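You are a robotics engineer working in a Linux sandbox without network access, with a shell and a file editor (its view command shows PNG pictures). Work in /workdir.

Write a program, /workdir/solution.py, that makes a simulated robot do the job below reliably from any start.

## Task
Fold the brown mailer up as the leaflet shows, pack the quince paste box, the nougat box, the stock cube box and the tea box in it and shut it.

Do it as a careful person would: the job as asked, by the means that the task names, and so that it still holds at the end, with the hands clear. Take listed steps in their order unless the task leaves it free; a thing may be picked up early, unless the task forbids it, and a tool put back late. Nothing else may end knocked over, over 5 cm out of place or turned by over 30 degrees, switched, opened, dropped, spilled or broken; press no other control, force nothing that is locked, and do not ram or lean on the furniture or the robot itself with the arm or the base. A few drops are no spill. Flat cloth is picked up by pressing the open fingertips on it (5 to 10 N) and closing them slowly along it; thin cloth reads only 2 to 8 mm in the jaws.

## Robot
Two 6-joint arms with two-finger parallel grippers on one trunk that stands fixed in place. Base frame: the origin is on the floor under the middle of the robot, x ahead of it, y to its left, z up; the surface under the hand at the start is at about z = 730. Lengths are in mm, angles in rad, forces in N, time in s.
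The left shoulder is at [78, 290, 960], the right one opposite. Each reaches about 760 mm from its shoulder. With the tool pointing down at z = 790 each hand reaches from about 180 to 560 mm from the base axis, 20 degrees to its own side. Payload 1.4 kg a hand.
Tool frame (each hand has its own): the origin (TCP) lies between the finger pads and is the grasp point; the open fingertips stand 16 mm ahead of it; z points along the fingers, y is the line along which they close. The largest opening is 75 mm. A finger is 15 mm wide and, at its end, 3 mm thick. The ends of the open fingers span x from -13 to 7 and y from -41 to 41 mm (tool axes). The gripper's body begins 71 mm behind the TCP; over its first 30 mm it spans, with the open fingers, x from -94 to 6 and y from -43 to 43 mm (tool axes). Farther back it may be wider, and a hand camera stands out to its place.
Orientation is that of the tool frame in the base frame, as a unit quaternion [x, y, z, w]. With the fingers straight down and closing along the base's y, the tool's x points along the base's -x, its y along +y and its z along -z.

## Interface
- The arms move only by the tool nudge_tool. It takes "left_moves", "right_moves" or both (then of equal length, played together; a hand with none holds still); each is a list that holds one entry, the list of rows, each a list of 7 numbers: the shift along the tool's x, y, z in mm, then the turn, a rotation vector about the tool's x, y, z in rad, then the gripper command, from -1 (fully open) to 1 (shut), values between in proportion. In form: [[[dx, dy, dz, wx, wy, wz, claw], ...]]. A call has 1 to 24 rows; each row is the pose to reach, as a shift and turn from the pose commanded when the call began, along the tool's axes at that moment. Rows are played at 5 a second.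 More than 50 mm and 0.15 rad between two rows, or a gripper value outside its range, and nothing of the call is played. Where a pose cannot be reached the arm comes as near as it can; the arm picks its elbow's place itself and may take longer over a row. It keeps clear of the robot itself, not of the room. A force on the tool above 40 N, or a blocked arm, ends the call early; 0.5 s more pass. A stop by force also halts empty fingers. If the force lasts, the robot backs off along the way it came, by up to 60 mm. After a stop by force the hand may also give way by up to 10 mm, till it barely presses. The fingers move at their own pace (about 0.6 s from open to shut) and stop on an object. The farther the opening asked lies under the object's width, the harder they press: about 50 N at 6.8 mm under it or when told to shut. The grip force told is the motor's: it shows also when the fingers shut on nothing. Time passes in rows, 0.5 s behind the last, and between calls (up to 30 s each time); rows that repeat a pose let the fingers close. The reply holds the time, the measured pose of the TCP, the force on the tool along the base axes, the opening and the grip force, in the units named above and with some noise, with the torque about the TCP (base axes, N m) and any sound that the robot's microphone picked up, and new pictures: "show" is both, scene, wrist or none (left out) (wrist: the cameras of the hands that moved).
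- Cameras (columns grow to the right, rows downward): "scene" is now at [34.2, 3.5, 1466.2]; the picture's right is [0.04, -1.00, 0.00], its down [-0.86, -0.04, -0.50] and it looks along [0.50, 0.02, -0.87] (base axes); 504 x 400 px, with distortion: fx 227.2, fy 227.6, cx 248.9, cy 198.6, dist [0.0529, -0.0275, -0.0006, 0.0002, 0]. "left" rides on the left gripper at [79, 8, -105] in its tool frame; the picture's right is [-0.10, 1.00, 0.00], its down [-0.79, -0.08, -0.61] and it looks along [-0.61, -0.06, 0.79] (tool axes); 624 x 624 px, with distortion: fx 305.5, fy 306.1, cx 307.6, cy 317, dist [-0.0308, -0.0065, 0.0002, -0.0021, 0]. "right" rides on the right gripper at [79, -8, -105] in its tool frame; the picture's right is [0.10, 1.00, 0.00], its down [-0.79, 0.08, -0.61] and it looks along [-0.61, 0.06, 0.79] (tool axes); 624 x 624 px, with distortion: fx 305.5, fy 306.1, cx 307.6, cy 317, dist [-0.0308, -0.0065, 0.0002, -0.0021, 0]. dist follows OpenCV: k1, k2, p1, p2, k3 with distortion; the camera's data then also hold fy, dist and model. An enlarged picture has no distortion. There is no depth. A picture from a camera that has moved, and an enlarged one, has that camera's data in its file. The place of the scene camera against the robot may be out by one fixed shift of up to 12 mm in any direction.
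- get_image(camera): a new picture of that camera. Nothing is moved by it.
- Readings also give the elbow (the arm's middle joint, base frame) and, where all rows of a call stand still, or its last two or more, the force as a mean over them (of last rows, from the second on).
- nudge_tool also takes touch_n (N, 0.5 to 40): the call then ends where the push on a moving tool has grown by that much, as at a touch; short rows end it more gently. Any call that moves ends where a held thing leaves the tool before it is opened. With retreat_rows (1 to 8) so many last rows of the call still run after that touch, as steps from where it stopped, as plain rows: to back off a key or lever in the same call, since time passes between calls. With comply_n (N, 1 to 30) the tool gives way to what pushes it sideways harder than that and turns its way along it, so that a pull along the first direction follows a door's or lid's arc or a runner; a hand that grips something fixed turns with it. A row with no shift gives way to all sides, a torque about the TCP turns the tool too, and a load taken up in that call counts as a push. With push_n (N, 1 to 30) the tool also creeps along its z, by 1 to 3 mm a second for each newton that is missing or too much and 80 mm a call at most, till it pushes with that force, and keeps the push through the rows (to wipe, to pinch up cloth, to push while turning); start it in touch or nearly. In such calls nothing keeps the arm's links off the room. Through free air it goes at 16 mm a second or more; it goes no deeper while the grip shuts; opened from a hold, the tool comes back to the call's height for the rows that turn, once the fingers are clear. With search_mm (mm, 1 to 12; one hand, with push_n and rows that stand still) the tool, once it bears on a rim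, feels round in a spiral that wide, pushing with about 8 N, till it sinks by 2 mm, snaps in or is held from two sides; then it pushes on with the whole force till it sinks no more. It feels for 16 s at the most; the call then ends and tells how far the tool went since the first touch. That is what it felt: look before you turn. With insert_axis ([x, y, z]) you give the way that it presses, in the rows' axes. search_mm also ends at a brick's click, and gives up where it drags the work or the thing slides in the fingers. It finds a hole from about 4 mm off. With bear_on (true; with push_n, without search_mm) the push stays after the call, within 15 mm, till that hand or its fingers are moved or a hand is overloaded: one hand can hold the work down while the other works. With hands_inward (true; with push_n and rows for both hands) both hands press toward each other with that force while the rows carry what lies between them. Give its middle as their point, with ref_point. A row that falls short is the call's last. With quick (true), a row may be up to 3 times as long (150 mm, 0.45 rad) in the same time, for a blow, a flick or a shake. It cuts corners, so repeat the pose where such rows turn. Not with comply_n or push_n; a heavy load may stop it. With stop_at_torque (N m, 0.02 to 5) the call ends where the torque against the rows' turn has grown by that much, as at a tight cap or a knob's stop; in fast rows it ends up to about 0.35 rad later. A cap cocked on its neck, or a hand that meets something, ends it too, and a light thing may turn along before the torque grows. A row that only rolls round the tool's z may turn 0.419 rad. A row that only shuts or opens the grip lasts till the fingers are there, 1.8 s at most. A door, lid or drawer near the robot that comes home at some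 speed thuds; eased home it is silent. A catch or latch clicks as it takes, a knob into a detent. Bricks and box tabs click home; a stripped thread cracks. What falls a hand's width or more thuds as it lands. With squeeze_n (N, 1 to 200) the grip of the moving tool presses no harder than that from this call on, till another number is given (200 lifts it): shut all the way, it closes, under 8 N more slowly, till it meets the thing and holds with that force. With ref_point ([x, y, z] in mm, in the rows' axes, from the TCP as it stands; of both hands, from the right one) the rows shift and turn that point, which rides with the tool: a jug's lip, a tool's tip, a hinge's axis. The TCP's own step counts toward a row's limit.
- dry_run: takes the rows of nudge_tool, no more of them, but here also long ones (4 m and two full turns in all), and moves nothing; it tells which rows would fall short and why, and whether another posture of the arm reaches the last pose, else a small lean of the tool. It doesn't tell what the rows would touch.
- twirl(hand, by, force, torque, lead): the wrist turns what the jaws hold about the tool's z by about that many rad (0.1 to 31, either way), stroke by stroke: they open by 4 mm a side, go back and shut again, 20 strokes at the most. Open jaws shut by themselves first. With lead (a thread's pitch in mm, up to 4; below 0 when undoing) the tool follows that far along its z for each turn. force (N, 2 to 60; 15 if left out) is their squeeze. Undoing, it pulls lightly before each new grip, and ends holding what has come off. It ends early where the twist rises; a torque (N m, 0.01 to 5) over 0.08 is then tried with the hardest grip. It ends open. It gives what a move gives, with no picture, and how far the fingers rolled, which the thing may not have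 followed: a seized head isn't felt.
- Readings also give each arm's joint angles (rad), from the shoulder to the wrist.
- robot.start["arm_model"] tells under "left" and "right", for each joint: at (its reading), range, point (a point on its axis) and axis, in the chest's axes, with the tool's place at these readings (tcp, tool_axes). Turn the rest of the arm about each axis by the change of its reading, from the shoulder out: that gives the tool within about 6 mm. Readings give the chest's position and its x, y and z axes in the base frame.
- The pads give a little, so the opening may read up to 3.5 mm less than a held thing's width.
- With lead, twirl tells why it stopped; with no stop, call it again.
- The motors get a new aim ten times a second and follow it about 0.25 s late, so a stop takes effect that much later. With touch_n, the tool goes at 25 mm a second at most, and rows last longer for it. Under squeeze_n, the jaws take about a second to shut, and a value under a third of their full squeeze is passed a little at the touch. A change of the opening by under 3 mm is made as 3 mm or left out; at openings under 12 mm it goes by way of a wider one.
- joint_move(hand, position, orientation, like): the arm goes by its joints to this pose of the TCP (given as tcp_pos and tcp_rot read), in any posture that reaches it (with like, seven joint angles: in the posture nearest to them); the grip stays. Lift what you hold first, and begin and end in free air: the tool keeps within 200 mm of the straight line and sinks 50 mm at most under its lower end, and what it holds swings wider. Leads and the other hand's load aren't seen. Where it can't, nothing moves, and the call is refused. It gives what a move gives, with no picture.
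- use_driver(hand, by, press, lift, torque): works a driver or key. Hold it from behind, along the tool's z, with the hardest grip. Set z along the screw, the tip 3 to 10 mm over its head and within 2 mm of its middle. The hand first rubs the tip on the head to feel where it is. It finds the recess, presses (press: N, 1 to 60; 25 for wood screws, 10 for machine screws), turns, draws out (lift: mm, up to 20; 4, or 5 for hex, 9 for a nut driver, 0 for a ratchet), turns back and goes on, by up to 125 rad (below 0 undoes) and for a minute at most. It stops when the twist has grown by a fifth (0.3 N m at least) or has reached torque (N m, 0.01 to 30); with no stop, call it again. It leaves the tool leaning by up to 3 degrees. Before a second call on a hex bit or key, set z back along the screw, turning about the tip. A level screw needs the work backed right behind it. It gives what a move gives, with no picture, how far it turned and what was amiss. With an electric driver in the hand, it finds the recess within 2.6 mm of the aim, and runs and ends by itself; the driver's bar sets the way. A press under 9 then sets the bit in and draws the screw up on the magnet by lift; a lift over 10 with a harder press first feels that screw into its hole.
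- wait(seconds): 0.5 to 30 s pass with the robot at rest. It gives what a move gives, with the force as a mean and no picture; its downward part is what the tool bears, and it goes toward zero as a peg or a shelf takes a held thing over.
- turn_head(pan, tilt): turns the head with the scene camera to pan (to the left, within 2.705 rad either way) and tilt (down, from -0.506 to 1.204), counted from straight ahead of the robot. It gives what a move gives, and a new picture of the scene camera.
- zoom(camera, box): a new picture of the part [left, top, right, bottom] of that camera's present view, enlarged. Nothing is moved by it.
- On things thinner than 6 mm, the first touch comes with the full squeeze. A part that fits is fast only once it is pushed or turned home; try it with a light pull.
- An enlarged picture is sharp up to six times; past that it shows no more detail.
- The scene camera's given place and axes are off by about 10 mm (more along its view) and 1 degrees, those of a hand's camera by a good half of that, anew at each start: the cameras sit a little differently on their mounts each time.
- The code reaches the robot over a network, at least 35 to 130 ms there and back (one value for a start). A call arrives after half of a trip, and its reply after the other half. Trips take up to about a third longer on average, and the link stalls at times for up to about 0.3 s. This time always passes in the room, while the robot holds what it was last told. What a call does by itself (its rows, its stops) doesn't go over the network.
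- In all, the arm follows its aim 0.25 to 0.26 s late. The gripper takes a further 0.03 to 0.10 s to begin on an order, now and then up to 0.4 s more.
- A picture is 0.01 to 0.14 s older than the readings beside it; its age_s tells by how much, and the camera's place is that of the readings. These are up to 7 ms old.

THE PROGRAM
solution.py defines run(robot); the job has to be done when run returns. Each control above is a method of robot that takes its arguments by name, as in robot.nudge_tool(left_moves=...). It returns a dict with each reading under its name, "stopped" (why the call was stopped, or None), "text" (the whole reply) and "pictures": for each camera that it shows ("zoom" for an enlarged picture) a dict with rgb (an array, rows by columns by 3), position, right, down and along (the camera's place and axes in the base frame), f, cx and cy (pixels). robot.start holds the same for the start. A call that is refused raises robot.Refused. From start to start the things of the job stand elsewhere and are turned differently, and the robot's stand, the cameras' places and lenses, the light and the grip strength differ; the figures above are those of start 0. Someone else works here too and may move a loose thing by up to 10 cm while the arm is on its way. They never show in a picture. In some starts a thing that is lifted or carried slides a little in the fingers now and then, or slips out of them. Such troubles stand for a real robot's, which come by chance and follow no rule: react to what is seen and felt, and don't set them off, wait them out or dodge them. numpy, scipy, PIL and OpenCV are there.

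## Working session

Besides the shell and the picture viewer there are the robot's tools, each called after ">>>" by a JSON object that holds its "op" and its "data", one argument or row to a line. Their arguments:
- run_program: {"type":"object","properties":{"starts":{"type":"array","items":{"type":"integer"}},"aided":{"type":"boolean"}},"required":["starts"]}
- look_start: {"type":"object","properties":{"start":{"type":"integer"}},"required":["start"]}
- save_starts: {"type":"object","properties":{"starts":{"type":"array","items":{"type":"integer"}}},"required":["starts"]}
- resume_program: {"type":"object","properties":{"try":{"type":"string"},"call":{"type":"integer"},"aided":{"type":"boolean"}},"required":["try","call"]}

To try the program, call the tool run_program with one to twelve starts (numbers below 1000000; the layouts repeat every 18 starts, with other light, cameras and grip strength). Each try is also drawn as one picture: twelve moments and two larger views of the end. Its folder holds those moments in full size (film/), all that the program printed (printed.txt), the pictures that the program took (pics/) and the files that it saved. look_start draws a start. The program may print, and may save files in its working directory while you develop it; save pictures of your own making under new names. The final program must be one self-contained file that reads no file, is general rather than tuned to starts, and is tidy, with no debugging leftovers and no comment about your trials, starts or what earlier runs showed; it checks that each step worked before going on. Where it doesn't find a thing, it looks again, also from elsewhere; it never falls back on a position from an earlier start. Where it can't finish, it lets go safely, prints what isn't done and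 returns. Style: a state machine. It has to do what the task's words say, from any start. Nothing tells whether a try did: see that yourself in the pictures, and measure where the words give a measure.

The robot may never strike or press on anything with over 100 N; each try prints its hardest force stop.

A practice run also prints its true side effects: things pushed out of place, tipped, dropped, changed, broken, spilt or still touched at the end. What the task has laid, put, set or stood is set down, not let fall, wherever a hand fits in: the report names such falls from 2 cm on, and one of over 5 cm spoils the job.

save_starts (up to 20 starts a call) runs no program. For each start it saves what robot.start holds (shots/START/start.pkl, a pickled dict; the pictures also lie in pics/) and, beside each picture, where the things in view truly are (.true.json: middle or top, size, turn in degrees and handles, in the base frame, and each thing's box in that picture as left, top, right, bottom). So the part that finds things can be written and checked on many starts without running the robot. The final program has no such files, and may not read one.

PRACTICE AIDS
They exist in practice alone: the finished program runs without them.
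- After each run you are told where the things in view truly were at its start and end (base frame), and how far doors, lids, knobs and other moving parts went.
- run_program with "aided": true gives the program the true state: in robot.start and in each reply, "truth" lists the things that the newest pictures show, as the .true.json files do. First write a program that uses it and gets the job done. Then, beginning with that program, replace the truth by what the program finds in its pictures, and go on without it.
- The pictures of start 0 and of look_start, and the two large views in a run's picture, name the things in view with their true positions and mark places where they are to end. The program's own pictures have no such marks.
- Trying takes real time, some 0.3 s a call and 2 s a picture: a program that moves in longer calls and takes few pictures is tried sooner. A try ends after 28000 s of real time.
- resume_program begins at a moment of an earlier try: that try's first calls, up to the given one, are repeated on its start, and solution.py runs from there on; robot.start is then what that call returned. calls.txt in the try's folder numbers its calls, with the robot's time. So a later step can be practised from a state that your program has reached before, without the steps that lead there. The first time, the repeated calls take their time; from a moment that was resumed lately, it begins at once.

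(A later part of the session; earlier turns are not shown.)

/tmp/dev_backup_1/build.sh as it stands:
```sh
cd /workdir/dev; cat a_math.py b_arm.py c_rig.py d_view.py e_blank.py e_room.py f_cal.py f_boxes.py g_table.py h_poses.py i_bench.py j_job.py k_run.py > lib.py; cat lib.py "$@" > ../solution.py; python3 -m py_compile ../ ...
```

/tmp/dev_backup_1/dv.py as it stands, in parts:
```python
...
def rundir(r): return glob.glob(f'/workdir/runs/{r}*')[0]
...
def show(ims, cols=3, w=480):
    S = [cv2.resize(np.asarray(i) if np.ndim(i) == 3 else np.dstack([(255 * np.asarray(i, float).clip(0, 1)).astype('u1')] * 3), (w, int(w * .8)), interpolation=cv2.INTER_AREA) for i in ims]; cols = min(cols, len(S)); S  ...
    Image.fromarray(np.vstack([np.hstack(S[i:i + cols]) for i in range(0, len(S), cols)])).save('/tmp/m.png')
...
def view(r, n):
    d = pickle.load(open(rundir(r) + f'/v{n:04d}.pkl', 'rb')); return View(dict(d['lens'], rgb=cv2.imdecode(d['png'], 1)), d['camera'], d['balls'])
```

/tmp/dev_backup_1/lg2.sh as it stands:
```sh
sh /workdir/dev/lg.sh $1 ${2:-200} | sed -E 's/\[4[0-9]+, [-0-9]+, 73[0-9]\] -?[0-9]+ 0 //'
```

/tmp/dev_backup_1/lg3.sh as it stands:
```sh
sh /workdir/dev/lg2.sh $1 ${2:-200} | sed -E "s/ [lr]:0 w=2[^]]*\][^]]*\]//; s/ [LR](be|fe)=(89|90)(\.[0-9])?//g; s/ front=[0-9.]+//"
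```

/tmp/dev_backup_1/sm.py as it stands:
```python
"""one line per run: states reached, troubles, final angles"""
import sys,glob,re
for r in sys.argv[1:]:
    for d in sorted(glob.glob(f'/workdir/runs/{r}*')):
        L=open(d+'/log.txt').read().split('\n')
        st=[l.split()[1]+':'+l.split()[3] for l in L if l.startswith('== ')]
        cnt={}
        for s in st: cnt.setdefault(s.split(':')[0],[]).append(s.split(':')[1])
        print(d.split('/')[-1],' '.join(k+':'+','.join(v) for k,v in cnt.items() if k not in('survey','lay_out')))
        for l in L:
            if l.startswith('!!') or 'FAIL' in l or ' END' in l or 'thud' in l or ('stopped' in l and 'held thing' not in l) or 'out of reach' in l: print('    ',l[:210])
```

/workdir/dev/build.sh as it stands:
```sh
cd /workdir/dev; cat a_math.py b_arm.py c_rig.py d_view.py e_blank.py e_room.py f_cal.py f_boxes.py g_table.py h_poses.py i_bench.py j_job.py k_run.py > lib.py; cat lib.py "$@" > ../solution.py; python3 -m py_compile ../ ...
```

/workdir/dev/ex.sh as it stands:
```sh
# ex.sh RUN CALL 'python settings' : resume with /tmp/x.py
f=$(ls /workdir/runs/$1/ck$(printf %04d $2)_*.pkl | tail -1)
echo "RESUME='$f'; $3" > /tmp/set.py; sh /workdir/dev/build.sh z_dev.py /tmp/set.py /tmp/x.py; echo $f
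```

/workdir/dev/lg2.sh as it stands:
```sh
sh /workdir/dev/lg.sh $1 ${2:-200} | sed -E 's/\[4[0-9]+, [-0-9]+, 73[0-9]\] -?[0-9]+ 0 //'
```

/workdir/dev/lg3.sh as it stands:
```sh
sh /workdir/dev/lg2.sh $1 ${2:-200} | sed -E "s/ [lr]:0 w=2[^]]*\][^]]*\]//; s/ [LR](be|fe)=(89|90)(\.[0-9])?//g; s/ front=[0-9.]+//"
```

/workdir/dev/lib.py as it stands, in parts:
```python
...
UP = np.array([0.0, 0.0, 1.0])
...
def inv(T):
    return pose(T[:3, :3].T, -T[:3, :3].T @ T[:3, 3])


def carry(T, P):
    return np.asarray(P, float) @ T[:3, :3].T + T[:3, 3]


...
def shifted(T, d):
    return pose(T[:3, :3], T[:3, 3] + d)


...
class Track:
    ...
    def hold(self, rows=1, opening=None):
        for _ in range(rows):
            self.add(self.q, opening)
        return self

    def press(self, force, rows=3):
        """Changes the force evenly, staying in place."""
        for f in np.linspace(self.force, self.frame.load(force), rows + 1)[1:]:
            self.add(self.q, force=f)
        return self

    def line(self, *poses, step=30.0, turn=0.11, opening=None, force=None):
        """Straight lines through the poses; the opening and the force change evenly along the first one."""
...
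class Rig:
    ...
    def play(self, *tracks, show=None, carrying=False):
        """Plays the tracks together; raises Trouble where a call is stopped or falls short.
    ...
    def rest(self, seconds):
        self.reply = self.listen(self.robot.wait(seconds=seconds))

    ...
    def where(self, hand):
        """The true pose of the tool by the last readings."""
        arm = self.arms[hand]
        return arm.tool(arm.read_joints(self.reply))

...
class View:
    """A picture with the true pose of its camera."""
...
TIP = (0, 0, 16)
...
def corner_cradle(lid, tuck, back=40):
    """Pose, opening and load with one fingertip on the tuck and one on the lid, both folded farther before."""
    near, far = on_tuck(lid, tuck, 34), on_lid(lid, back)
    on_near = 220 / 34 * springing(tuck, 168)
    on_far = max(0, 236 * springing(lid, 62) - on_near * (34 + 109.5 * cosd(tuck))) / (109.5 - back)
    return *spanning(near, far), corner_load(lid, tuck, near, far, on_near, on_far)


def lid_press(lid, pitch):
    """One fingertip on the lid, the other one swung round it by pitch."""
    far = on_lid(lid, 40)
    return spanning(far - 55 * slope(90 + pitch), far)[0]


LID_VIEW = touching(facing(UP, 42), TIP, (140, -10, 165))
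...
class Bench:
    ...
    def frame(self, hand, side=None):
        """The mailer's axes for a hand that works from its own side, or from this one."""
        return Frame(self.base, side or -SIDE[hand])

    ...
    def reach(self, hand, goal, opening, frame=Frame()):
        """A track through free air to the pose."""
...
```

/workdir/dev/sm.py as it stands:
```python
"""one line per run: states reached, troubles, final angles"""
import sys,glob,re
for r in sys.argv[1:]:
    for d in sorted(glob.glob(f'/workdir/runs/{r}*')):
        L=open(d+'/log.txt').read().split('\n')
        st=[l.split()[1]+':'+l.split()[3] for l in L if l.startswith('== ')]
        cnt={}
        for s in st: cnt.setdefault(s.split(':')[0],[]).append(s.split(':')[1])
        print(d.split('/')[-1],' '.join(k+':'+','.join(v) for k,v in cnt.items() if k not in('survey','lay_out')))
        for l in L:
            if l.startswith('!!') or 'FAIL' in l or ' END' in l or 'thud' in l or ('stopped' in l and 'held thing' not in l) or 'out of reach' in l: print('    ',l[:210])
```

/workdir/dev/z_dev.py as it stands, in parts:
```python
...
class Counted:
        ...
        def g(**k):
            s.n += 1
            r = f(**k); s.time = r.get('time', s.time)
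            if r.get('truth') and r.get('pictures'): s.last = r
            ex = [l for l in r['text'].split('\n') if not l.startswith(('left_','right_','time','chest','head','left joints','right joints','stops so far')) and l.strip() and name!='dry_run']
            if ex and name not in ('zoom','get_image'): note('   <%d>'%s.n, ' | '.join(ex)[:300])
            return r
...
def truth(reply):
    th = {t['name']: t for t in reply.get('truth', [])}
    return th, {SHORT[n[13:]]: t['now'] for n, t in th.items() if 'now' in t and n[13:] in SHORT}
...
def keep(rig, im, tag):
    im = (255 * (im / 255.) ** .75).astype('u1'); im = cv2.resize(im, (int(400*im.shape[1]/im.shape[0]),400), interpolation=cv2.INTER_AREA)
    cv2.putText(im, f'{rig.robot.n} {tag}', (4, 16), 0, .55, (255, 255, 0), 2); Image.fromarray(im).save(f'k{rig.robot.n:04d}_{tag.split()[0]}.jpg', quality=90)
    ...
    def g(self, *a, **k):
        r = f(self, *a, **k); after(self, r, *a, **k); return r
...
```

>>> {"op": "run_program", "data": {
  "starts": [39,42,44,46,40,50],
  "aided": true
}}

```text
start 39: the program ran to its end; ended at 822 s after 411 calls; force stops 0; side effects: none; picture: runs/108_start39/film.png
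truly, at the start (base frame, mm): brown mailer middle [303.0, 139.0, 731.0], turned -120.0 degrees; quince paste box middle [483.0, 420.0, 739.0], turned 169.0 degrees; brown mailer inside top [307.0, 137.0, 733.0], turned -120.0 degrees; nougat box middle [272.0, -265.0, 739.0], turned -69.0 degrees; stock cube box middle [306.0, 436.0, 739.0], turned -131.0 degrees; tea box middle [496.0, -188.0, 739.0], turned 177.0 degrees; brown mailer right back ear middle [317.0, -7.0, 731.0], turned to 0.0 degrees (shut 90.0, open 0.0); brown mailer right wall top middle [225.0, 1.0, 731.0], turned to 0.0 degrees (shut 90.0, open 0.0); brown mailer right outer wall middle [240.0, 28.0, 731.0], turned to -0.0 degrees (shut 90.0, open 0.0); brown mailer right inner wall middle [209.0, -27.0, 731.0], turned to 0.0 degrees (shut 90.0, open 0.0); brown mailer right lid wing middle [397.0, -39.0, 731.0], turned to 0.0 degrees (shut 90.0, open 0.0); brown mailer right front ear middle [171.0, 76.0, 731.0], turned to -0.0 degrees (shut 90.0, open 0.0); brown mailer back wall middle [377.0, 97.0, 731.0], turned to -0.0 degrees (shut 90.0, open 0.0); brown mailer lid middle [450.0, 56.0, 731.0], turned to -0.0 degrees (shut 90.0, open 0.0); brown mailer front wall middle [229.0, 181.0, 731.0], turned to 0.0 degrees (shut 90.0, open 0.0); brown mailer left front ear middle [289.0, 284.0, 731.0], turned to -0.0 degrees (shut 90.0, open 0.0)
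truly, at the end (base frame, mm): brown mailer middle [411.0, -1.0, 731.0], turned -91.0 degrees; quince paste box middle [414.0, 34.0, 742.0], turned 178.0 degrees; nougat box middle [394.0, -1.0, 761.0], turned -87.0 degrees; stock cube box middle [440.0, -3.0, 761.0], turned 89.0 degrees; tea box middle [418.0, -32.0, 742.0], turned 179.0 degrees; brown mailer left wall top middle [413.0, 94.0, 788.0], turned to 91.3 degrees (shut 90.0, open 0.0); brown mailer right wall top middle [409.0, -96.0, 788.0], turned to 92.3 degrees (shut 90.0, open 0.0); brown mailer left lid wing middle [409.0, 87.0, 800.0], turned to 88.0 degrees (shut 90.0, open 0.0); brown mailer right lid wing middle [406.0, -88.0, 800.0], turned to 88.8 degrees (shut 90.0, open 0.0); brown mailer left outer wall middle [413.0, 98.0, 760.0], turned to 89.5 degrees (shut 90.0, open 0.0); brown mailer right outer wall middle [409.0, -99.0, 760.0], turned to 89.5 degrees (shut 90.0, open 0.0); brown mailer left inner wall middle [413.0, 91.0, 760.0], turned to 88.0 degrees (shut 90.0, open 0.0); brown mailer right inner wall middle [409.0, -92.0, 760.0], turned to 87.0 degrees (shut 90.0, open 0.0)
truly, parts that move: brown mailer right back ear turns from 90 (shut) to 0 (open) degrees: 0 at the start, -95.7 to 163.2 on the way, 89.5 at the end; brown mailer right wall top turns from 90 (shut) to 0 (open) degrees: 0 at the start, 0 to 98.4 on the way, 92.3 at the end; brown mailer right outer wall turns from 90 (shut) to 0 (open) degrees: -0 at the start, -8.6 to 90.4 on the way, 89.5 at the end; brown mailer right inner wall turns from 90 (shut) to 0 (open) degrees: 0 at the start, -0.1 to 108.2 on the way, 87 at the end; brown mailer right lid wing turns from 90 (shut) to 0 (open) degrees: 0 at the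 start, -3 to 161.1 on the way, 88.8 at the end; brown mailer right front ear turns from 90 (shut) to 0 (open) degrees: -0 at the start, -0 to 90.3 on the way, 89.5 at the end; brown mailer back wall turns from 90 (shut) to 0 (open) degrees: -0 at the start, -0.1 to 138.1 on the way, 91.2 at the end; brown mailer lid turns from 90 (shut) to 0 (open) degrees: -0 at the start, -3.4 to 91.5 on the way, 57.2 at the end
!! 308 wings the right wing is not folded wings:1916
wings: the right wing is not folded
!! 346 shut the lid does not stay shut shut:1986
shut: the lid does not stay shut
!! 359 tuck the right hand has missed the tuck flap tuck:1922,check_pinch:1340
tuck: the right hand has missed the tuck flap
!! 368 catch_lid todo catch_lid:1967
catch_lid: todo
!! 378 catch_lid todo catch_lid:1967
catch_lid: todo
!! 388 catch_lid todo catch_lid:1967
catch_lid: todo
!! 396 catch_lid todo catch_lid:1967
catch_lid: todo
!! 404 catch_lid todo catch_lid:1967
catch_lid: todo
Not done: the step 'catch_lid' and those after it.

start 42: the program ran to its end; ended at 737 s after 345 calls; force stops 0; side effects: none; picture: runs/108_start42/film.png
truly, at the start (base frame, mm): brown mailer middle [396.0, -54.0, 731.0], turned -60.0 degrees; quince paste box middle [379.0, 304.0, 739.0], turned 24.0 degrees; brown mailer inside top [399.0, -52.0, 733.0], turned -60.0 degrees; nougat box middle [272.0, -411.0, 739.0], turned -127.0 degrees; stock cube box middle [447.0, 176.0, 739.0], turned 44.0 degrees; tea box middle [555.0, -279.0, 739.0], turned -140.0 degrees; brown mailer right front ear middle [383.0, -200.0, 731.0], turned to -0.0 degrees (shut 90.0, open 0.0); brown mailer front wall middle [322.0, -96.0, 731.0], turned to 0.0 degrees (shut 90.0, open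 0.0); brown mailer right outer wall middle [459.0, -164.0, 731.0], turned to -0.0 degrees (shut 90.0, open 0.0); brown mailer right wall top middle [475.0, -192.0, 731.0], turned to 0.0 degrees (shut 90.0, open 0.0); brown mailer right inner wall middle [490.0, -219.0, 731.0], turned to 0.0 degrees (shut 90.0, open 0.0); brown mailer right back ear middle [528.0, -117.0, 731.0], turned to 0.0 degrees (shut 90.0, open 0.0); brown mailer back wall middle [470.0, -12.0, 731.0], turned to -0.0 degrees (shut 90.0, open 0.0); brown mailer left front ear middle [264.0, 8.0, 731.0], turned to -0.0 degrees (shut 90.0, open 0.0); brown mailer left outer wall middle [333.0, 56.0, 731.0], turned to -0.0 degrees (shut 90.0, open 0.0); brown mailer left wall top middle [317.0, 84.0, 731.0], turned to 0.0 degrees (shut 90.0, open 0.0)
truly, at the end (base frame, mm): brown mailer middle [416.0, -3.0, 731.0], turned -91.0 degrees; stock cube box middle [445.0, -12.0, 761.0], turned -91.0 degrees; brown mailer right wall top middle [414.0, -98.0, 788.0], turned to 91.8 degrees (shut 90.0, open 0.0); brown mailer left wall top middle [418.0, 92.0, 788.0], turned to 92.5 degrees (shut 90.0, open 0.0); brown mailer right outer wall middle [414.0, -102.0, 760.0], turned to 89.5 degrees (shut 90.0, open 0.0); brown mailer left outer wall middle [418.0, 95.0, 760.0], turned to 89.5 degrees (shut 90.0, open 0.0); brown mailer right inner wall middle [414.0, -94.0, 760.0], turned to 87.5 degrees (shut 90.0, open 0.0); brown mailer left inner wall middle [418.0, 88.0, 760.0], turned to 86.8 degrees (shut 90.0, open 0.0); brown mailer right lid wing middle [414.0, -90.0, 766.0], turned to 88.9 degrees (shut 90.0, open 0.0)
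truly, parts that move: brown mailer right front ear turns from 90 (shut) to 0 (open) degrees: -0 at the start, -0 to 93.7 on the way, 89.5 at the end; brown mailer front wall turns from 90 (shut) to 0 (open) degrees: 0 at the start, -1.5 to 120.7 on the way, 89.5 at the end; brown mailer right outer wall turns from 90 (shut) to 0 (open) degrees: -0 at the start, -2 to 90.6 on the way, 89.5 at the end; brown mailer right wall top turns from 90 (shut) to 0 (open) degrees: 0 at the start, 0 to 94.4 on the way, 91.8 at the end; brown mailer right inner wall turns from 90 (shut) to 0 (open) degrees: 0 at the start, 0 to 102 on the way, 87.5 at the end; brown mailer right back ear turns from 90 (shut) to 0 (open) degrees: 0 at the start, -1.1 to 93 on the way, 89.5 at the end; brown mailer back wall turns from 90 (shut) to 0 (open) degrees: -0 at the start, -0.2 to 138.2 on the way, 91.3 at the end; brown mailer left front ear turns from 90 (shut) to 0 (open) degrees: -0 at the start, -0 to 92 on the way, 89.5 at the end
The mailer is folded, packed and shut.

start 44: the program ran to its end; ended at 914 s after 476 calls; force stops 0; side effects: none; picture: runs/108_start44/film.png
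truly, at the start (base frame, mm): brown mailer middle [343.0, 15.0, 731.0], turned 160.0 degrees; quince paste box middle [537.0, 213.0, 739.0], turned 7.0 degrees; brown mailer inside top [341.0, 11.0, 733.0], turned 160.0 degrees; nougat box middle [352.0, -368.0, 739.0], turned 57.0 degrees; stock cube box middle [283.0, 264.0, 739.0], turned 3.0 degrees; tea box middle [529.0, -375.0, 739.0], turned -95.0 degrees; brown mailer right outer wall middle [223.0, 58.0, 731.0], turned to -0.0 degrees (shut 90.0, open 0.0); brown mailer left lid wing middle [386.0, -182.0, 731.0], turned to 0.0 degrees (shut 90.0, open 0.0); brown mailer right front ear middle [259.0, 134.0, 731.0], turned to -0.0 degrees (shut 90.0, open 0.0); brown mailer tuck flap middle [257.0, -218.0, 731.0], turned to -0.0 degrees (shut 90.0, open 0.0); brown mailer right wall top middle [194.0, 69.0, 731.0], turned to -0.0 degrees (shut 90.0, open 0.0); brown mailer lid middle [285.0, -144.0, 731.0], turned to -0.0 degrees (shut 90.0, open 0.0); brown mailer right inner wall middle [164.0, 80.0, 731.0], turned to -0.0 degrees (shut 90.0, open 0.0); brown mailer front wall middle [372.0, 94.0, 731.0], turned to 0.0 degrees (shut 90.0, open 0.0); brown mailer right back ear middle [201.0, -23.0, 731.0], turned to 0.0 degrees (shut 90.0, open 0.0); brown mailer left back ear middle [426.0, -105.0, 731.0], turned to 0.0 degrees (shut 90.0, open 0.0)
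truly, at the end (base frame, mm): brown mailer middle [415.0, 1.0, 731.0], turned -90.0 degrees; quince paste box middle [421.0, 35.0, 742.0], turned -1.0 degrees; nougat box middle [396.0, 1.0, 761.0], turned 91.0 degrees; stock cube box middle [444.0, -5.0, 761.0], turned -90.0 degrees; tea box middle [418.0, -32.0, 742.0], turned 179.0 degrees; brown mailer right wall top middle [415.0, -95.0, 788.0], turned to 92.0 degrees (shut 90.0, open 0.0); brown mailer right lid wing middle [411.0, -87.0, 800.0], turned to 89.6 degrees (shut 90.0, open 0.0); brown mailer left wall top middle [416.0, 96.0, 788.0], turned to 91.4 degrees (shut 90.0, open 0.0); brown mailer left lid wing middle [413.0, 88.0, 800.0], turned to 88.0 degrees (shut 90.0, open 0.0); brown mailer right outer wall middle [415.0, -98.0, 760.0], turned to 89.5 degrees (shut 90.0, open 0.0); brown mailer left outer wall middle [416.0, 99.0, 760.0], turned to 89.5 degrees (shut 90.0, open 0.0); brown mailer right inner wall middle [415.0, -91.0, 760.0], turned to 87.3 degrees (shut 90.0, open 0.0); brown mailer left inner wall middle [416.0, 92.0, 760.0], turned to 87.9 degrees (shut 90.0, open 0.0)
truly, parts that move: brown mailer right outer wall turns from 90 (shut) to 0 (open) degrees: -0 at the start, -2.2 to 90.4 on the way, 89.5 at the end; brown mailer left lid wing turns from 90 (shut) to 0 (open) degrees: 0 at the start, -1.3 to 161.7 on the way, 88 at the end; brown mailer right front ear turns from 90 (shut) to 0 (open) degrees: -0 at the start, -0 to 90.3 on the way, 89.5 at the end; brown mailer tuck flap turns from 90 (shut) to 0 (open) degrees: -0 at the start, -0.2 to 172 on the way, 103.1 at the end; brown mailer right wall top turns from 90 (shut) to 0 (open) degrees: -0 at the start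, -0 to 98.2 on the way, 92 at the end; brown mailer lid turns from 90 (shut) to 0 (open) degrees: -0 at the start, -3.2 to 91.5 on the way, 57.2 at the end; brown mailer right inner wall turns from 90 (shut) to 0 (open) degrees: -0 at the start, -0 to 110.3 on the way, 87.3 at the end; brown mailer front wall turns from 90 (shut) to 0 (open) degrees: 0 at the start, -3 to 121.1 on the way, 89.5 at the end
!! 377 wings the right wing is not folded wings:1916
wings: the right wing is not folded
!! 423 shut the lid does not stay shut shut:1986
shut: the lid does not stay shut
!! 431 catch_lid todo catch_lid:1967
catch_lid: todo
!! 441 catch_lid todo catch_lid:1967
catch_lid: todo
!! 451 catch_lid todo catch_lid:1967
catch_lid: todo
!! 461 catch_lid todo catch_lid:1967
catch_lid: todo
!! 469 catch_lid todo catch_lid:1967
catch_lid: todo
Not done: the step 'catch_lid' and those after it.

start 46: the program ran to its end; ended at 852 s after 432 calls; force stops 0; side effects: none; picture: runs/108_start46/film.png
truly, at the start (base frame, mm): brown mailer middle [442.0, 18.0, 731.0], turned -98.0 degrees; quince paste box middle [586.0, 232.0, 739.0], turned -3.0 degrees; brown mailer inside top [446.0, 17.0, 733.0], turned -98.0 degrees; nougat box middle [577.0, -325.0, 739.0], turned -42.0 degrees; stock cube box middle [462.0, 293.0, 739.0], turned 23.0 degrees; tea box middle [411.0, -419.0, 739.0], turned 159.0 degrees; brown mailer front wall middle [358.0, 29.0, 731.0], turned to 0.0 degrees (shut 90.0, open 0.0); brown mailer left front ear middle [374.0, 147.0, 731.0], turned to -0.0 degrees (shut 90.0, open 0.0); brown mailer left outer wall middle [458.0, 144.0, 731.0], turned to -0.0 degrees (shut 90.0, open 0.0); brown mailer left wall top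 middle [462.0, 175.0, 731.0], turned to 0.0 degrees (shut 90.0, open 0.0); brown mailer left inner wall middle [467.0, 206.0, 731.0], turned to 0.0 degrees (shut 90.0, open 0.0); brown mailer right front ear middle [343.0, -90.0, 731.0], turned to -0.0 degrees (shut 90.0, open 0.0); brown mailer left back ear middle [540.0, 126.0, 731.0], turned to 0.0 degrees (shut 90.0, open 0.0); brown mailer back wall middle [526.0, 7.0, 731.0], turned to -0.0 degrees (shut 90.0, open 0.0); brown mailer right outer wall middle [425.0, -108.0, 731.0], turned to -0.0 degrees (shut 90.0, open 0.0); brown mailer right wall top middle [421.0, -140.0, 731.0], turned to 0.0 degrees (shut 90.0, open 0.0)
truly, at the end (base frame, mm): brown mailer middle [405.0, -1.0, 731.0], turned -92.0 degrees; quince paste box middle [416.0, 33.0, 742.0], turned -2.0 degrees; brown mailer inside top [409.0, -1.0, 733.0], turned -92.0 degrees; nougat box middle [386.0, 3.0, 761.0], turned 88.0 degrees; stock cube box middle [433.0, -12.0, 761.0], turned -92.0 degrees; tea box middle [410.0, -35.0, 742.0], turned 177.0 degrees; brown mailer right lid wing middle [442.0, -108.0, 843.0], turned to 26.1 degrees (shut 90.0, open 0.0); brown mailer right wall top middle [402.0, -97.0, 788.0], turned to 92.0 degrees (shut 90.0, open 0.0); brown mailer left lid wing middle [437.0, 86.0, 842.0], turned to 86.5 degrees (shut 90.0, open 0.0); brown mailer left wall top middle [408.0, 94.0, 788.0], turned to 91.2 degrees (shut 90.0, open 0.0); brown mailer right outer wall middle [402.0, -100.0, 760.0], turned to 89.5 degrees (shut 90.0, open 0.0); brown mailer left outer wall middle [408.0, 97.0, 760.0], turned to 89.5 degrees (shut 90.0, open 0.0); brown mailer right inner wall middle [402.0, -93.0, 760.0], turned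 to 87.3 degrees (shut 90.0, open 0.0); brown mailer left inner wall middle [408.0, 90.0, 760.0], turned to 88.0 degrees (shut 90.0, open 0.0)
truly, parts that move: brown mailer front wall turns from 90 (shut) to 0 (open) degrees: 0 at the start, -2.2 to 120.5 on the way, 89.8 at the end; brown mailer left front ear turns from 90 (shut) to 0 (open) degrees: -0 at the start, -0 to 92.4 on the way, 89.5 at the end; brown mailer left outer wall turns from 90 (shut) to 0 (open) degrees: -0 at the start, -2.4 to 90.5 on the way, 89.5 at the end; brown mailer left wall top turns from 90 (shut) to 0 (open) degrees: 0 at the start, 0 to 93.8 on the way, 91.2 at the end; brown mailer left inner wall turns from 90 (shut) to 0 (open) degrees: 0 at the start, 0 to 109.5 on the way, 88 at the end; brown mailer right front ear turns from 90 (shut) to 0 (open) degrees: -0 at the start, -0 to 93.5 on the way, 89.5 at the end; brown mailer left back ear turns from 90 (shut) to 0 (open) degrees: 0 at the start, 0 to 91.2 on the way, 89.5 at the end; brown mailer back wall turns from 90 (shut) to 0 (open) degrees: -0 at the start, -0 to 138.3 on the way, 90.9 at the end
!! 315 wings the left wing is not folded wings:1916
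wings: the left wing is not folded
!! 352 wings the right wing is not folded wings:1916
wings: the right wing is not folded
!! 376 wings the right wing is not folded wings:1916
wings: the right wing is not folded
!! 399 wings the right wing is not folded wings:1916
wings: the right wing is not folded
!! 425 wings the right wing is not folded wings:1916
wings: the right wing is not folded
Not done: the step 'wings' and those after it.

start 40: the program ran to its end; ended at 443 s after 259 calls; force stops 0; side effects: none; picture: runs/108_start40/film.png
truly, at the start (base frame, mm): brown mailer middle [420.0, -18.0, 731.0], turned 135.0 degrees; quince paste box middle [510.0, 369.0, 739.0], turned 177.0 degrees; brown mailer inside top [417.0, -21.0, 733.0], turned 135.0 degrees; nougat box middle [420.0, -336.0, 739.0], turned 80.0 degrees; stock cube box middle [382.0, 404.0, 739.0], turned 110.0 degrees; tea box middle [584.0, -266.0, 739.0], turned -46.0 degrees; brown mailer lid middle [300.0, -137.0, 731.0], turned to -0.0 degrees (shut 90.0, open 0.0); brown mailer right front ear middle [394.0, 126.0, 731.0], turned to -0.0 degrees (shut 90.0, open 0.0); brown mailer tuck flap middle [244.0, -193.0, 731.0], turned to -0.0 degrees (shut 90.0, open 0.0); brown mailer back wall middle [359.0, -78.0, 731.0], turned to -0.0 degrees (shut 90.0, open 0.0); brown mailer left lid wing middle [376.0, -214.0, 731.0], turned to 0.0 degrees (shut 90.0, open 0.0); brown mailer right inner wall middle [285.0, 117.0, 731.0], turned to 0.0 degrees (shut 90.0, open 0.0); brown mailer right wall top middle [307.0, 94.0, 731.0], turned to 0.0 degrees (shut 90.0, open 0.0); brown mailer right lid wing middle [223.0, -61.0, 731.0], turned to 0.0 degrees (shut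 90.0, open 0.0); brown mailer right outer wall middle [330.0, 72.0, 731.0], turned to -0.0 degrees (shut 90.0, open 0.0); brown mailer left back ear middle [445.0, -162.0, 731.0], turned to 0.0 degrees (shut 90.0, open 0.0)
truly, at the end (base frame, mm): brown mailer middle [439.0, -9.0, 734.0], turned -88.0 degrees; quince paste box middle [479.0, 433.0, 739.0], turned 180.0 degrees; brown mailer inside top [443.0, -9.0, 735.0], turned -88.0 degrees; nougat box middle [344.0, -436.0, 739.0], turned -1.0 degrees; stock cube box middle [345.0, 435.0, 739.0], turned 0.0 degrees; tea box middle [496.0, -436.0, 739.0], turned 0.0 degrees; brown mailer right inner wall middle [445.0, -199.0, 739.0], turned to -0.4 degrees (shut 90.0, open 0.0); brown mailer right front ear middle [374.0, -131.0, 761.0], turned to 0.0 degrees (shut 90.0, open 0.0); brown mailer right wall top middle [444.0, -168.0, 738.0], turned to -0.3 degrees (shut 90.0, open 0.0); brown mailer left wall top middle [434.0, 126.0, 778.0], turned to 47.1 degrees (shut 90.0, open 0.0); brown mailer right outer wall middle [443.0, -136.0, 737.0], turned to 0.5 degrees (shut 90.0, open 0.0); brown mailer left inner wall middle [435.0, 99.0, 790.0], turned to 65.2 degrees (shut 90.0, open 0.0); brown mailer left front ear middle [388.0, 87.0, 767.0], turned to 85.0 degrees (shut 90.0, open 0.0); brown mailer left outer wall middle [435.0, 107.0, 753.0], turned to 50.8 degrees (shut 90.0, open 0.0); brown mailer left lid wing middle [521.0, 104.0, 840.0], turned to -1.1 degrees (shut 90.0, open 0.0); brown mailer right lid wing middle [528.0, -112.0, 846.0], turned to 0.1 degrees (shut 90.0, open 0.0)
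truly, parts that move: brown mailer lid turns from 90 (shut) to 0 (open) degrees: -0 at the start, -1 to 4.4 on the way, -0.7 at the end; brown mailer right front ear turns from 90 (shut) to 0 (open) degrees: -0 at the start, -0 to -0 on the way, 0 at the end; brown mailer tuck flap turns from 90 (shut) to 0 (open) degrees: -0 at the start, -0 to 0.1 on the way, 0.1 at the end; brown mailer back wall turns from 90 (shut) to 0 (open) degrees: -0 at the start, -0 to 139.3 on the way, 75.6 at the end; brown mailer left lid wing turns from 90 (shut) to 0 (open) degrees: 0 at the start, -1.2 to 0.2 on the way, -1.1 at the end; brown mailer right inner wall turns from 90 (shut) to 0 (open) degrees: 0 at the start, -0.4 to 0 on the way, -0.4 at the end; brown mailer right wall top turns from 90 (shut) to 0 (open) degrees: 0 at the start, -1.3 to 0 on the way, -0.3 at the end; brown mailer right lid wing turns from 90 (shut) to 0 (open) degrees: 0 at the start, 0 to 0.1 on the way, 0.1 at the end
!! 205 lock_side the left side wall has not clicked lock_side:1813
lock_side: the left side wall has not clicked
!! 215 catch_side todo catch_side:1784
catch_side: todo
!! 224 catch_side todo catch_side:1784
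catch_side: todo
!! 233 catch_side todo catch_side:1784
catch_side: todo
!! 242 catch_side todo catch_side:1784
catch_side: todo
!! 251 catch_side todo catch_side:1784
catch_side: todo
Not done: the step 'catch_side' and those after it.

start 50: the program ran to its end; ended at 430 s after 294 calls; force stops 0; side effects: none; picture: runs/108_start50/film.png
truly, at the start (base frame, mm): brown mailer middle [448.0, 68.0, 731.0], turned -90.0 degrees; quince paste box middle [609.0, 252.0, 739.0], turned -175.0 degrees; brown mailer inside top [452.0, 68.0, 733.0], turned -90.0 degrees; nougat box middle [464.0, -359.0, 739.0], turned -113.0 degrees; stock cube box middle [495.0, 337.0, 739.0], turned 114.0 degrees; tea box middle [554.0, -218.0, 739.0], turned 103.0 degrees; brown mailer right inner wall middle [448.0, -122.0, 731.0], turned to 0.0 degrees (shut 90.0, open 0.0); brown mailer right front ear middle [364.0, -52.0, 731.0], turned to -0.0 degrees (shut 90.0, open 0.0); brown mailer right wall top middle [448.0, -91.0, 731.0], turned to 0.0 degrees (shut 90.0, open 0.0); brown mailer right outer wall middle [448.0, -59.0, 731.0], turned to -0.0 degrees (shut 90.0, open 0.0); brown mailer right back ear middle [532.0, -52.0, 731.0], turned to 0.0 degrees (shut 90.0, open 0.0); brown mailer front wall middle [363.0, 68.0, 731.0], turned to 0.0 degrees (shut 90.0, open 0.0); brown mailer back wall middle [533.0, 68.0, 731.0], turned to -0.0 degrees (shut 90.0, open 0.0); brown mailer right lid wing middle [617.0, -40.0, 731.0], turned to 0.0 degrees (shut 90.0, open 0.0); brown mailer left inner wall middle [449.0, 258.0, 731.0], turned to 0.0 degrees (shut 90.0, open 0.0); brown mailer left front ear middle [365.0, 188.0, 731.0], turned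 to -0.0 degrees (shut 90.0, open 0.0)
truly, at the end (base frame, mm): brown mailer middle [349.0, 123.0, 776.0], turned 30.0 degrees; quince paste box middle [359.0, 434.0, 739.0], turned 179.0 degrees; brown mailer inside top [347.0, 126.0, 773.0], turned 30.0 degrees; nougat box middle [486.0, -439.0, 739.0], turned 179.0 degrees; stock cube box middle [481.0, 432.0, 739.0], turned -1.0 degrees; tea box middle [348.0, -438.0, 739.0], turned -1.0 degrees; brown mailer tuck flap middle [236.0, 320.0, 732.0], turned to 0.1 degrees (shut 90.0, open 0.0); brown mailer right lid wing middle [369.0, 306.0, 732.0], turned to 0.1 degrees (shut 90.0, open 0.0); brown mailer lid middle [276.0, 251.0, 732.0], turned to 0.4 degrees (shut 90.0, open 0.0); brown mailer right back ear middle [422.0, 237.0, 732.0], turned to 0.1 degrees (shut 90.0, open 0.0); brown mailer back wall middle [317.0, 179.0, 732.0], turned to 50.8 degrees (shut 90.0, open 0.0); brown mailer right outer wall middle [459.0, 186.0, 776.0], turned to 0.5 degrees (shut 90.0, open 0.0); brown mailer right wall top middle [487.0, 202.0, 776.0], turned to -0.2 degrees (shut 90.0, open 0.0); brown mailer left lid wing middle [182.0, 198.0, 732.0], turned to 0.1 degrees (shut 90.0, open 0.0); brown mailer right inner wall middle [514.0, 218.0, 776.0], turned to -0.2 degrees (shut 90.0, open 0.0); brown mailer right front ear middle [479.0, 137.0, 841.0], turned to 0.0 degrees (shut 90.0, open 0.0)
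truly, parts that move: brown mailer right inner wall turns from 90 (shut) to 0 (open) degrees: 0 at the start, -0.2 to 0 on the way, -0.2 at the end; brown mailer right front ear turns from 90 (shut) to 0 (open) degrees: -0 at the start, -0 to -0 on the way, 0 at the end; brown mailer right wall top turns from 90 (shut) to 0 (open) degrees: 0 at the start, -0.2 to 0.1 on the way, -0.2 at the end; brown mailer right outer wall turns from 90 (shut) to 0 (open) degrees: -0 at the start, -0 to 1.5 on the way, 0.5 at the end; brown mailer right back ear turns from 90 (shut) to 0 (open) degrees: 0 at the start, 0 to 0.1 on the way, 0.1 at the end; brown mailer front wall turns from 90 (shut) to 0 (open) degrees: 0 at the start, -4.6 to 7.1 on the way, 0.2 at the end; brown mailer back wall turns from 90 (shut) to 0 (open) degrees: -0 at the start, -0 to 96 on the way, 50.8 at the end; brown mailer right lid wing turns from 90 (shut) to 0 (open) degrees: 0 at the start, 0 to 0.1 on the way, 0.1 at the end
!! 120 walls the right hand cannot reach [368.  24. 833.] walls:1682,roll:1671,line:333
walls: the right hand cannot reach [368.  24. 833.]
!! 136 walls the right hand cannot reach [348.  83. 851.] walls:1682,roll:1671,line:333
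walls: the right hand cannot reach [348.  83. 851.]
!! 156 walls the right hand cannot reach [332. 134. 868.] walls:1682,roll:1671,line:333
walls: the right hand cannot reach [332. 134. 868.]
!! 182 lift a move was cut short: out of reach, approached as far as the arm can: row 1 (row 1: the arm would meet the rob lift:1640,fine:2186,play:389
lift: a move was cut short: out of reach, approached as far as the arm can: row 1 (row 1: the arm would meet the robot's body; short by 25.0 mm and 0.0 rad)
!! 208 lift a move was cut short: out of reach, approached as far as the arm can: row 1 (row 1: the arm would meet the rob lift:1640,fine:2186,play:389
lift: a move was cut short: out of reach, approached as far as the arm can: row 1 (row 1: the arm would meet the robot's body; short by 25.0 mm and 0.0 rad)
!! 234 lift a move was cut short: out of reach, approached as far as the arm can: row 1 (row 1: the arm would meet the rob lift:1640,fine:2186,play:389
lift: a move was cut short: out of reach, approached as far as the arm can: row 1 (row 1: the arm would meet the robot's body; short by 25.0 mm and 0.0 rad)
!! 260 lift a move was cut short: out of reach, approached as far as the arm can: row 1 (row 1: the arm would meet the rob lift:1640,fine:2186,play:389
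lift: a move was cut short: out of reach, approached as far as the arm can: row 1 (row 1: the arm would meet the robot's body; short by 26.0 mm and 0.0 rad)
!! 286 lift a move was cut short: out of reach, approached as far as the arm can: row 1 (row 1: the arm would meet the rob lift:1640,fine:2186,play:389
lift: a move was cut short: out of reach, approached as far as the arm can: row 1 (row 1: the arm would meet the robot's body; short by 26.0 mm and 0.0 rad)
Not done: the step 'lift' and those after it.
```

```bash
cd /workdir/dev; python3 sm.py 108 | grep -v "^    " | cut -c1-330; for s in 46 39 44 42; do echo -- $s; sh lg3.sh 108_start$s 150 | sed -n '/== wings/,/== tuck/p'| sed -E 's/ [LR] ?(outer|top|inner)=[0-9.]+//g' | grep -E "wings [lr]:[3-9]|FAIL|wing=.*wing=" | head -12; done
```

```text
108_start39 calibrate:6,18 clear:30,45,60 place:68,76 lift:77 walls:86 prop:97 ears:107,157 raise_side:123,171 roll_side:130,180 squeeze_side:131,181 lock_side:141,194 pack:208,223,238,253,277 wings:277,293,315,330 recover:309,347,360,369,379,389,397 tuck:330,356 crease:335 shut:340 catch_lid:368,378,388,396,404
108_start40 calibrate:6,17 clear:30,45,61,76,91 place:99,107,114 lift:115 walls:124 prop:133 ears:143 raise_side:158 roll_side:165 squeeze_side:166 lock_side:187 recover:206,216,225,234,243 catch_side:215,224,233,242,251
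108_start42 calibrate:6,16 clear:27,42,57,72,87 place:95,103 lift:104 walls:113 prop:122 ears:131,179 raise_side:145,193 roll_side:152,200 squeeze_side:153,201 lock_side:163,211 pack:225,240,255,270,294 wings:294,310,325 tuck:325 crease:330 shut:338
108_start44 calibrate:6,17 clear:29,44,59,74,90 place:98,109,119,129,137 lift:138 walls:147 prop:156 ears:166,225 raise_side:180,239 roll_side:187,246 squeeze_side:188,247 lock_side:209,260 pack:277,292,307,322,346 wings:346,362,384,401 recover:378,424,432,442,452,462 tuck:401 crease:406 shut:417 catch_lid:431,441,451,461,469
108_start46 calibrate:6,16 clear:27,42,57,72,87 place:95,104 lift:105 walls:114 prop:123 ears:133,184 raise_side:147,198 roll_side:154,205 squeeze_side:155,206 lock_side:165,216 pack:230,245,260,275,299 wings:299,322,337,359,383,408 recover:316,353,377,400
108_start50 calibrate:6,17 clear:28,43,58,74,89 place:97,106 lift:107,129,145,165,191,217,243,269 walls:116,132,148 recover:121,137,157,183,209,235,261
-- 46
[309]   wings l:34 w=15 lag=[-6  9  4] F=[-2 -1  1]
[310]   wings l:9 w=58 lag=[0 3 2] F=[0 0 1]
[316] FAIL Lwing=22
[331]   wings l:34 w=15 lag=[-3 -1  0] F=[-2 -2  1]
[332]   wings l:9 w=58 lag=[-2 -4 -5] F=[ 0 -1 -2]
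[346]   wings r:34 w=15 lag=[5 9 4] F=[ 2 -1  1]
[347]   wings r:9 w=58 lag=[1 0 0] F=[-1 -3  0]
[353] FAIL Lwing=87 Rwing=18
[370]   wings r:34 w=15.2 lag=[3 9 4] F=[2 2 2]
[371]   wings r:9 w=57.8 lag=[0 1 0] F=[-2 -3  0]
[377] FAIL Lwing=87 Rwing=23
[393]   wings r:34 w=15 lag=[5 8 3] F=[ 2 -1  1]
-- 39
[287]   wings l:34 w=14.1 lag=[-3  0 -2] F=[-2 -2  0]
[288]   wings l:9 w=57.9 lag=[ 0 -1 -3] F=[ 0 -2  0]
[302]   wings r:34 w=15 lag=[ 7 10  3] F=[ 3 -1  2]
[303]   wings r:9 w=57.9 lag=[-1  1  2] F=[-2 -3  0]
[309] FAIL Lwing=87 Rwing=34
[324]   wings r:34 w=16 lag=[ 3  1 -1] F=[2 0 2]
[325]   wings r:9 w=57.9 lag=[ 1 -2 -2] F=[-1 -3  0]
-- 44
[356]   wings l:34 w=15.1 lag=[-3  0  0] F=[-1 -2  0]
[357]   wings l:9 w=57.8 lag=[ 0 -1 -3] F=[ 1 -2  0]
[371]   wings r:34 w=14.5 lag=[ 8 11  3] F=[ 1 -1  1]
[372]   wings r:9 w=57.8 lag=[1 0 1] F=[-1 -3 -1]
[378] FAIL Lwing=86 Rwing=34
[395]   wings r:34 w=15.9 lag=[ 3  0 -1] F=[ 1 -4  2]
[396]   wings r:9 w=58 lag=[ 2 -1 -2] F=[-1 -3 -1]
-- 42
[304]   wings l:34 w=14.2 lag=[-3  0  1] F=[-2 -4  2]
[305]   wings l:9 w=58.2 lag=[-1  0  0] F=[ 2 -2  1]
[319]   wings r:34 w=15 lag=[4 0 1] F=[ 3 -1  2]
[320]   wings r:9 w=57.5 lag=[ 0 -1 -1] F=[-1 -2 -1]
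```

```bash
cd /workdir/dev; for s in 108_start39 108_start44 108_start42 103_start12; do echo -- $s; cat ../runs/$s/log.txt | sed -n '/== crease/,/== recover/p'| sed -E 's/ [LR] ?(outer|top|inner|be|fe)=[0-9.]+//g' | grep -v -E "held thing|park" | cut -c1-170| head -16; done; python3 - <<'E'
from dv import *
ims=[]
for r in ('108_start39','108_start44','108_start42'):
    f = sorted(glob.glob(rundir(r) + '/ck*_shut.pkl'))[0]; n = int(f.split('/')[-1][2:6])
    m = min(k for k in [int(g.split('/')[-1][1:5]) for g in glob.glob(rundir(r) + '/v*.pkl')] if k > n); ims.append(view(r, m).rgb)
show(ims, 3, 420)
E
```

```text
-- 108_start39
== crease call 335 t=697 cpu=31
[336]   approach r:10 w=46.1 lag=[ 1 -2  1] F=[ 1 -6 -2]
[337]   locate [408.9  -0.4] turn -1.8 d=2.0 share=0.92 lid=1 | true [408.0, -2.0, 731.0] -91.0 0 back=89 Lwing=87 Rwing=89 tuck=43
[339]   crease r:43 w=6.4 lag=[ 1 -3  3] F=[ 1 -2  4]
[340]   crease r:24 w=6.4 lag=[ 1 -1  0] F=[ 3 -3  1]
== shut call 340 t=715 cpu=32
[342]   shut r:45 w=54.7 lag=[ 4  6 -3] F=[-1  1  9]
[344]   shut r:11 w=55.0 lag=[ 2  1 -2] F=[-1  1 -1]
[345]   see_lid r:7 w=74.9 lag=[ 1  0 -1] F=[ 0  3 -1]
      agree 0.782 [408.9   2.3] front=89 back=89 lid=29 base=0 tuck=100
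      agree 0.813 [409.2   2.2] front=89 back=89 lid=60 base=0 tuck=100
      agree 0.813 [409.2   2.2] front=89 back=89 lid=60 base=0 tuck=100
      agree 0.784 [409.4   2.2] front=89 back=89 lid=109 base=0 tuck=100
!! shut Trouble('the lid does not stay shut') shut:1986
[347] FAIL [411.0, -1.0, 731.0] -91.0 0 Lwing=88 Rwing=89
== recover call 347 t=765 cpu=32
-- 108_start44
== crease call 406 t=802 cpu=37
[407]   approach r:10 w=46.0 lag=[0 0 1] F=[ 3 -5 -2]
[408]   locate [412.3  -0.5] turn -1.6 d=2.4 share=0.91 lid=2 | true [415.0, 0.0, 731.0] -91.0 0 back=89 Lwing=86 lid=2 Rwing=90 tuck=42
[416]   crease r:43 w=6.3 lag=[ 2 -2  1] F=[ 0 -1  4]
[417]   crease r:24 w=6.1 lag=[ 1 -2 -1] F=[ 1 -2  0]
== shut call 417 t=826 cpu=37
[419]   shut r:45 w=54.6 lag=[ 4  6 -4] F=[-1  2 10]
[421]   shut r:11 w=54.8 lag=[ 3  0 -3] F=[ 0  0 -3]
[422]   see_lid r:7 w=74.7 lag=[0 1 0] F=[-1  2  0]
      agree 0.893 [410.5   1.7] front=89 back=89 lid=28 base=0 tuck=100
      agree 0.934 [411.3   1.7] front=89 back=89 lid=61 base=0 tuck=100
      agree 0.911 [410.9   1.7] front=89 back=89 lid=81 base=0 tuck=100
      agree 0.907 [411.4   1.7] front=89 back=89 lid=92 base=0 tuck=100
!! shut Trouble('the lid does not stay shut') shut:1986
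[424] FAIL [415.0, 1.0, 731.0] -90.0 0 Lwing=88 Rwing=90
== recover call 424 t=876 cpu=38
-- 108_start42
== crease call 330 t=666 cpu=31
[331]   approach r:10 w=46.0 lag=[ 0 -1  1] F=[ 2 -6 -3]
[332]   locate [414.2   0.3] turn -0.9 d=3.3 share=0.88 lid=-0 | true [412.0, -3.0, 731.0] -92.0 0 back=89 Lwing=87 Rwing=86 tuck=44
[337]   crease r:43 w=6.0 lag=[ 0 -1  7] F=[ 2 -3  5]
[338]   crease r:24 w=5.8 lag=[-1 -1  2] F=[ 2 -2  1]
== shut call 338 t=686 cpu=31
[340]   shut r:45 w=54.5 lag=[ 3  7 -4] F=[ 1  0 10]
[342]   shut r:11 w=54.5 lag=[ 2  1 -3] F=[ 0  0 -2]
[343]   see_lid r:7 w=74.5 lag=[ 1  0 -1] F=[0 3 0]
      agree 0.907 [417.    1.6] front=89 back=89 lid=68 base=0 tuck=100
      agree 0.928 [417.    1.7] front=89 back=89 lid=88 base=0 tuck=100
      agree 0.927 [416.9   1.7] front=89 back=89 lid=88 base=0 tuck=100
      agree 0.887 [416.5   2.2] front=89 back=89 lid=146 base=0 tuck=100
[345] END [416.0, -3.0, 731.0] -91.0 0 Rwing=89
time 736.3
-- 103_start12
== crease call 326 t=677 cpu=29
[327]   approach r:10 w=46.1 lag=[-1  0  1] F=[ 3 -6 -3]
[328]   locate [412.   -1.9] turn -0.2 d=1.3 share=0.87 lid=3 | true [411.0, 1.0, 731.0] -91.0 0 back=90 Lwing=85 lid=1 Rwing=85 tuck=40
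[333]   crease r:43 w=6.5 lag=[ 2 -4  2] F=[ 1 -3  4]
[334]   crease r:24 w=6.1 lag=[ 1 -1  0] F=[ 1 -2 -1]
== shut call 334 t=698 cpu=29
[336]   shut r:45 w=54.7 lag=[ 4  6 -5] F=[ 0 -1  9]
[338]   shut r:11 w=54.7 lag=[ 2  0 -2] F=[-2  3 -1]
      agree 0.983 [413.7  -1. ] front=89 back=89 lid=35 base=0 tuck=100
      agree 0.983 [413.7  -1. ] front=89 back=89 lid=35 base=0 tuck=100
      agree 0.988 [416.   -1.2] front=89 back=89 lid=55 base=0 tuck=100
      agree 0.988 [416.   -1.2] front=89 back=89 lid=55 base=0 tuck=100
      agree 0.985 [413.9  -1.2] front=89 back=89 lid=90 base=0 tuck=100
      agree 0.984 [413.9  -1.2] front=89 back=89 lid=90 base=0 tuck=100
[343]   locate [413.8  -1.6] turn 0.3 d=0.4 share=0.73  | true [416.0, 2.0, 731.0] -91.0 0 Rwing=89
[344] END [416.0, 2.0, 731.0] -91.0 0 Rwing=89
```

View /tmp/m.png

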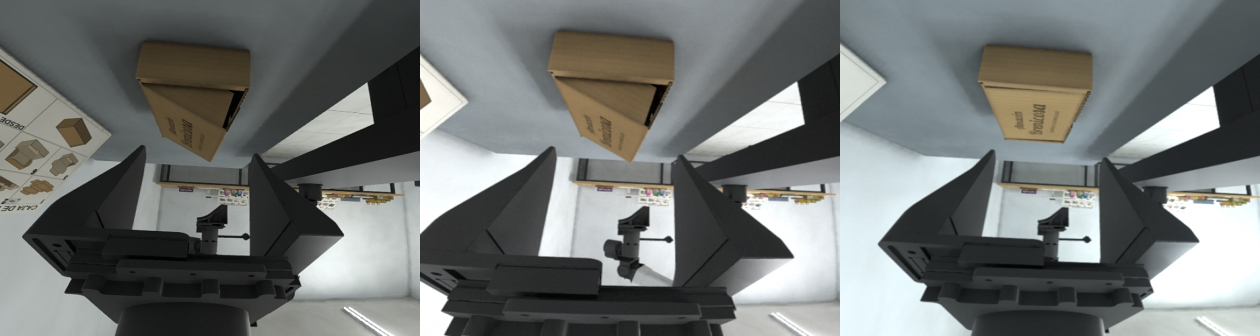

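```bash
cd /workdir/dev; cat > /tmp/x.py <<'E'
def peek(job, tag):
    rig = job.rig; r = rig.robot.get_image(camera='left'); th, ang = truth(r); r2 = rig.robot.zoom(camera='scene', box=[150, 100, 350, 260]); ang.update(truth(r2)[1])
    v = View(r['pictures']['left'], rig.where('left') @ rig.arms['left'].lens, white=rig.white['left']); keep(rig, v.rgb[:330, 130:490], tag)
    B = job.base[:3, :3]
    print(tag, 't=%.0f' % rig.robot.time, {k: round(a, 1) for k, a in ang.items() if k in ('lid', 'tuck', 'left wing', 'right wing', 'back', 'front')}, 'w=%.1f' % carry(inv(job.base) @ rig.where('right'), TIP)[2], (np.array(rig.reply['right_contact_force']) @ B).round())
def work(job, state):
    self = job; rig, hand = self.rig, "right"
    rig.play(self.reach('left', shifted(LID_VIEW, (60, 0, 0)), 75, self.frame('left')))
    peek(job, 'start')
    track = self.track(hand)
    steps = [(33, 150, 34), (33, 135, 36), (33, 120, 39)] + [(lid, 112) for lid in (33, 38, 43, 48, 53, 58, 61, 64, 67, 70)]
    for step in steps:
        T, opening, load = corner_cradle(*step)
        track.line(T, opening=opening, force=load, step=5)
    track.hold(1)
    for lid, pitch, down in ((72, 65, 4), (74, 80, 4), (78, 95, 5), (83, 100, 6), (90, 100, 8)):
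        track.line(lid_press(lid, pitch), opening=55, step=4, force=-down * UP).hold(2)
    rig.play(track); peek(job, 'down')
    for i, wait in enumerate((0.5, 30, 30)):
        rig.play(self.track(hand).line(lid_press(90, 100), force=-8 * UP).hold(2)); rig.rest(wait); peek(job, f'rest{i}')
        for f in (4, 2, 0):
            rig.play(self.track(hand).press(-f * UP).hold(2)); peek(job, f'f{f}')
        for h in (6, 14):
            rig.play(self.track(hand).line(shifted(lid_press(90, 100), UP * h), step=3).hold(2)); peek(job, f'h{h}')
E
sh ex.sh 108_start39 340 "WATCH=()"
```

```text
/workdir/runs/108_start39/ck0340_shut.pkl
```

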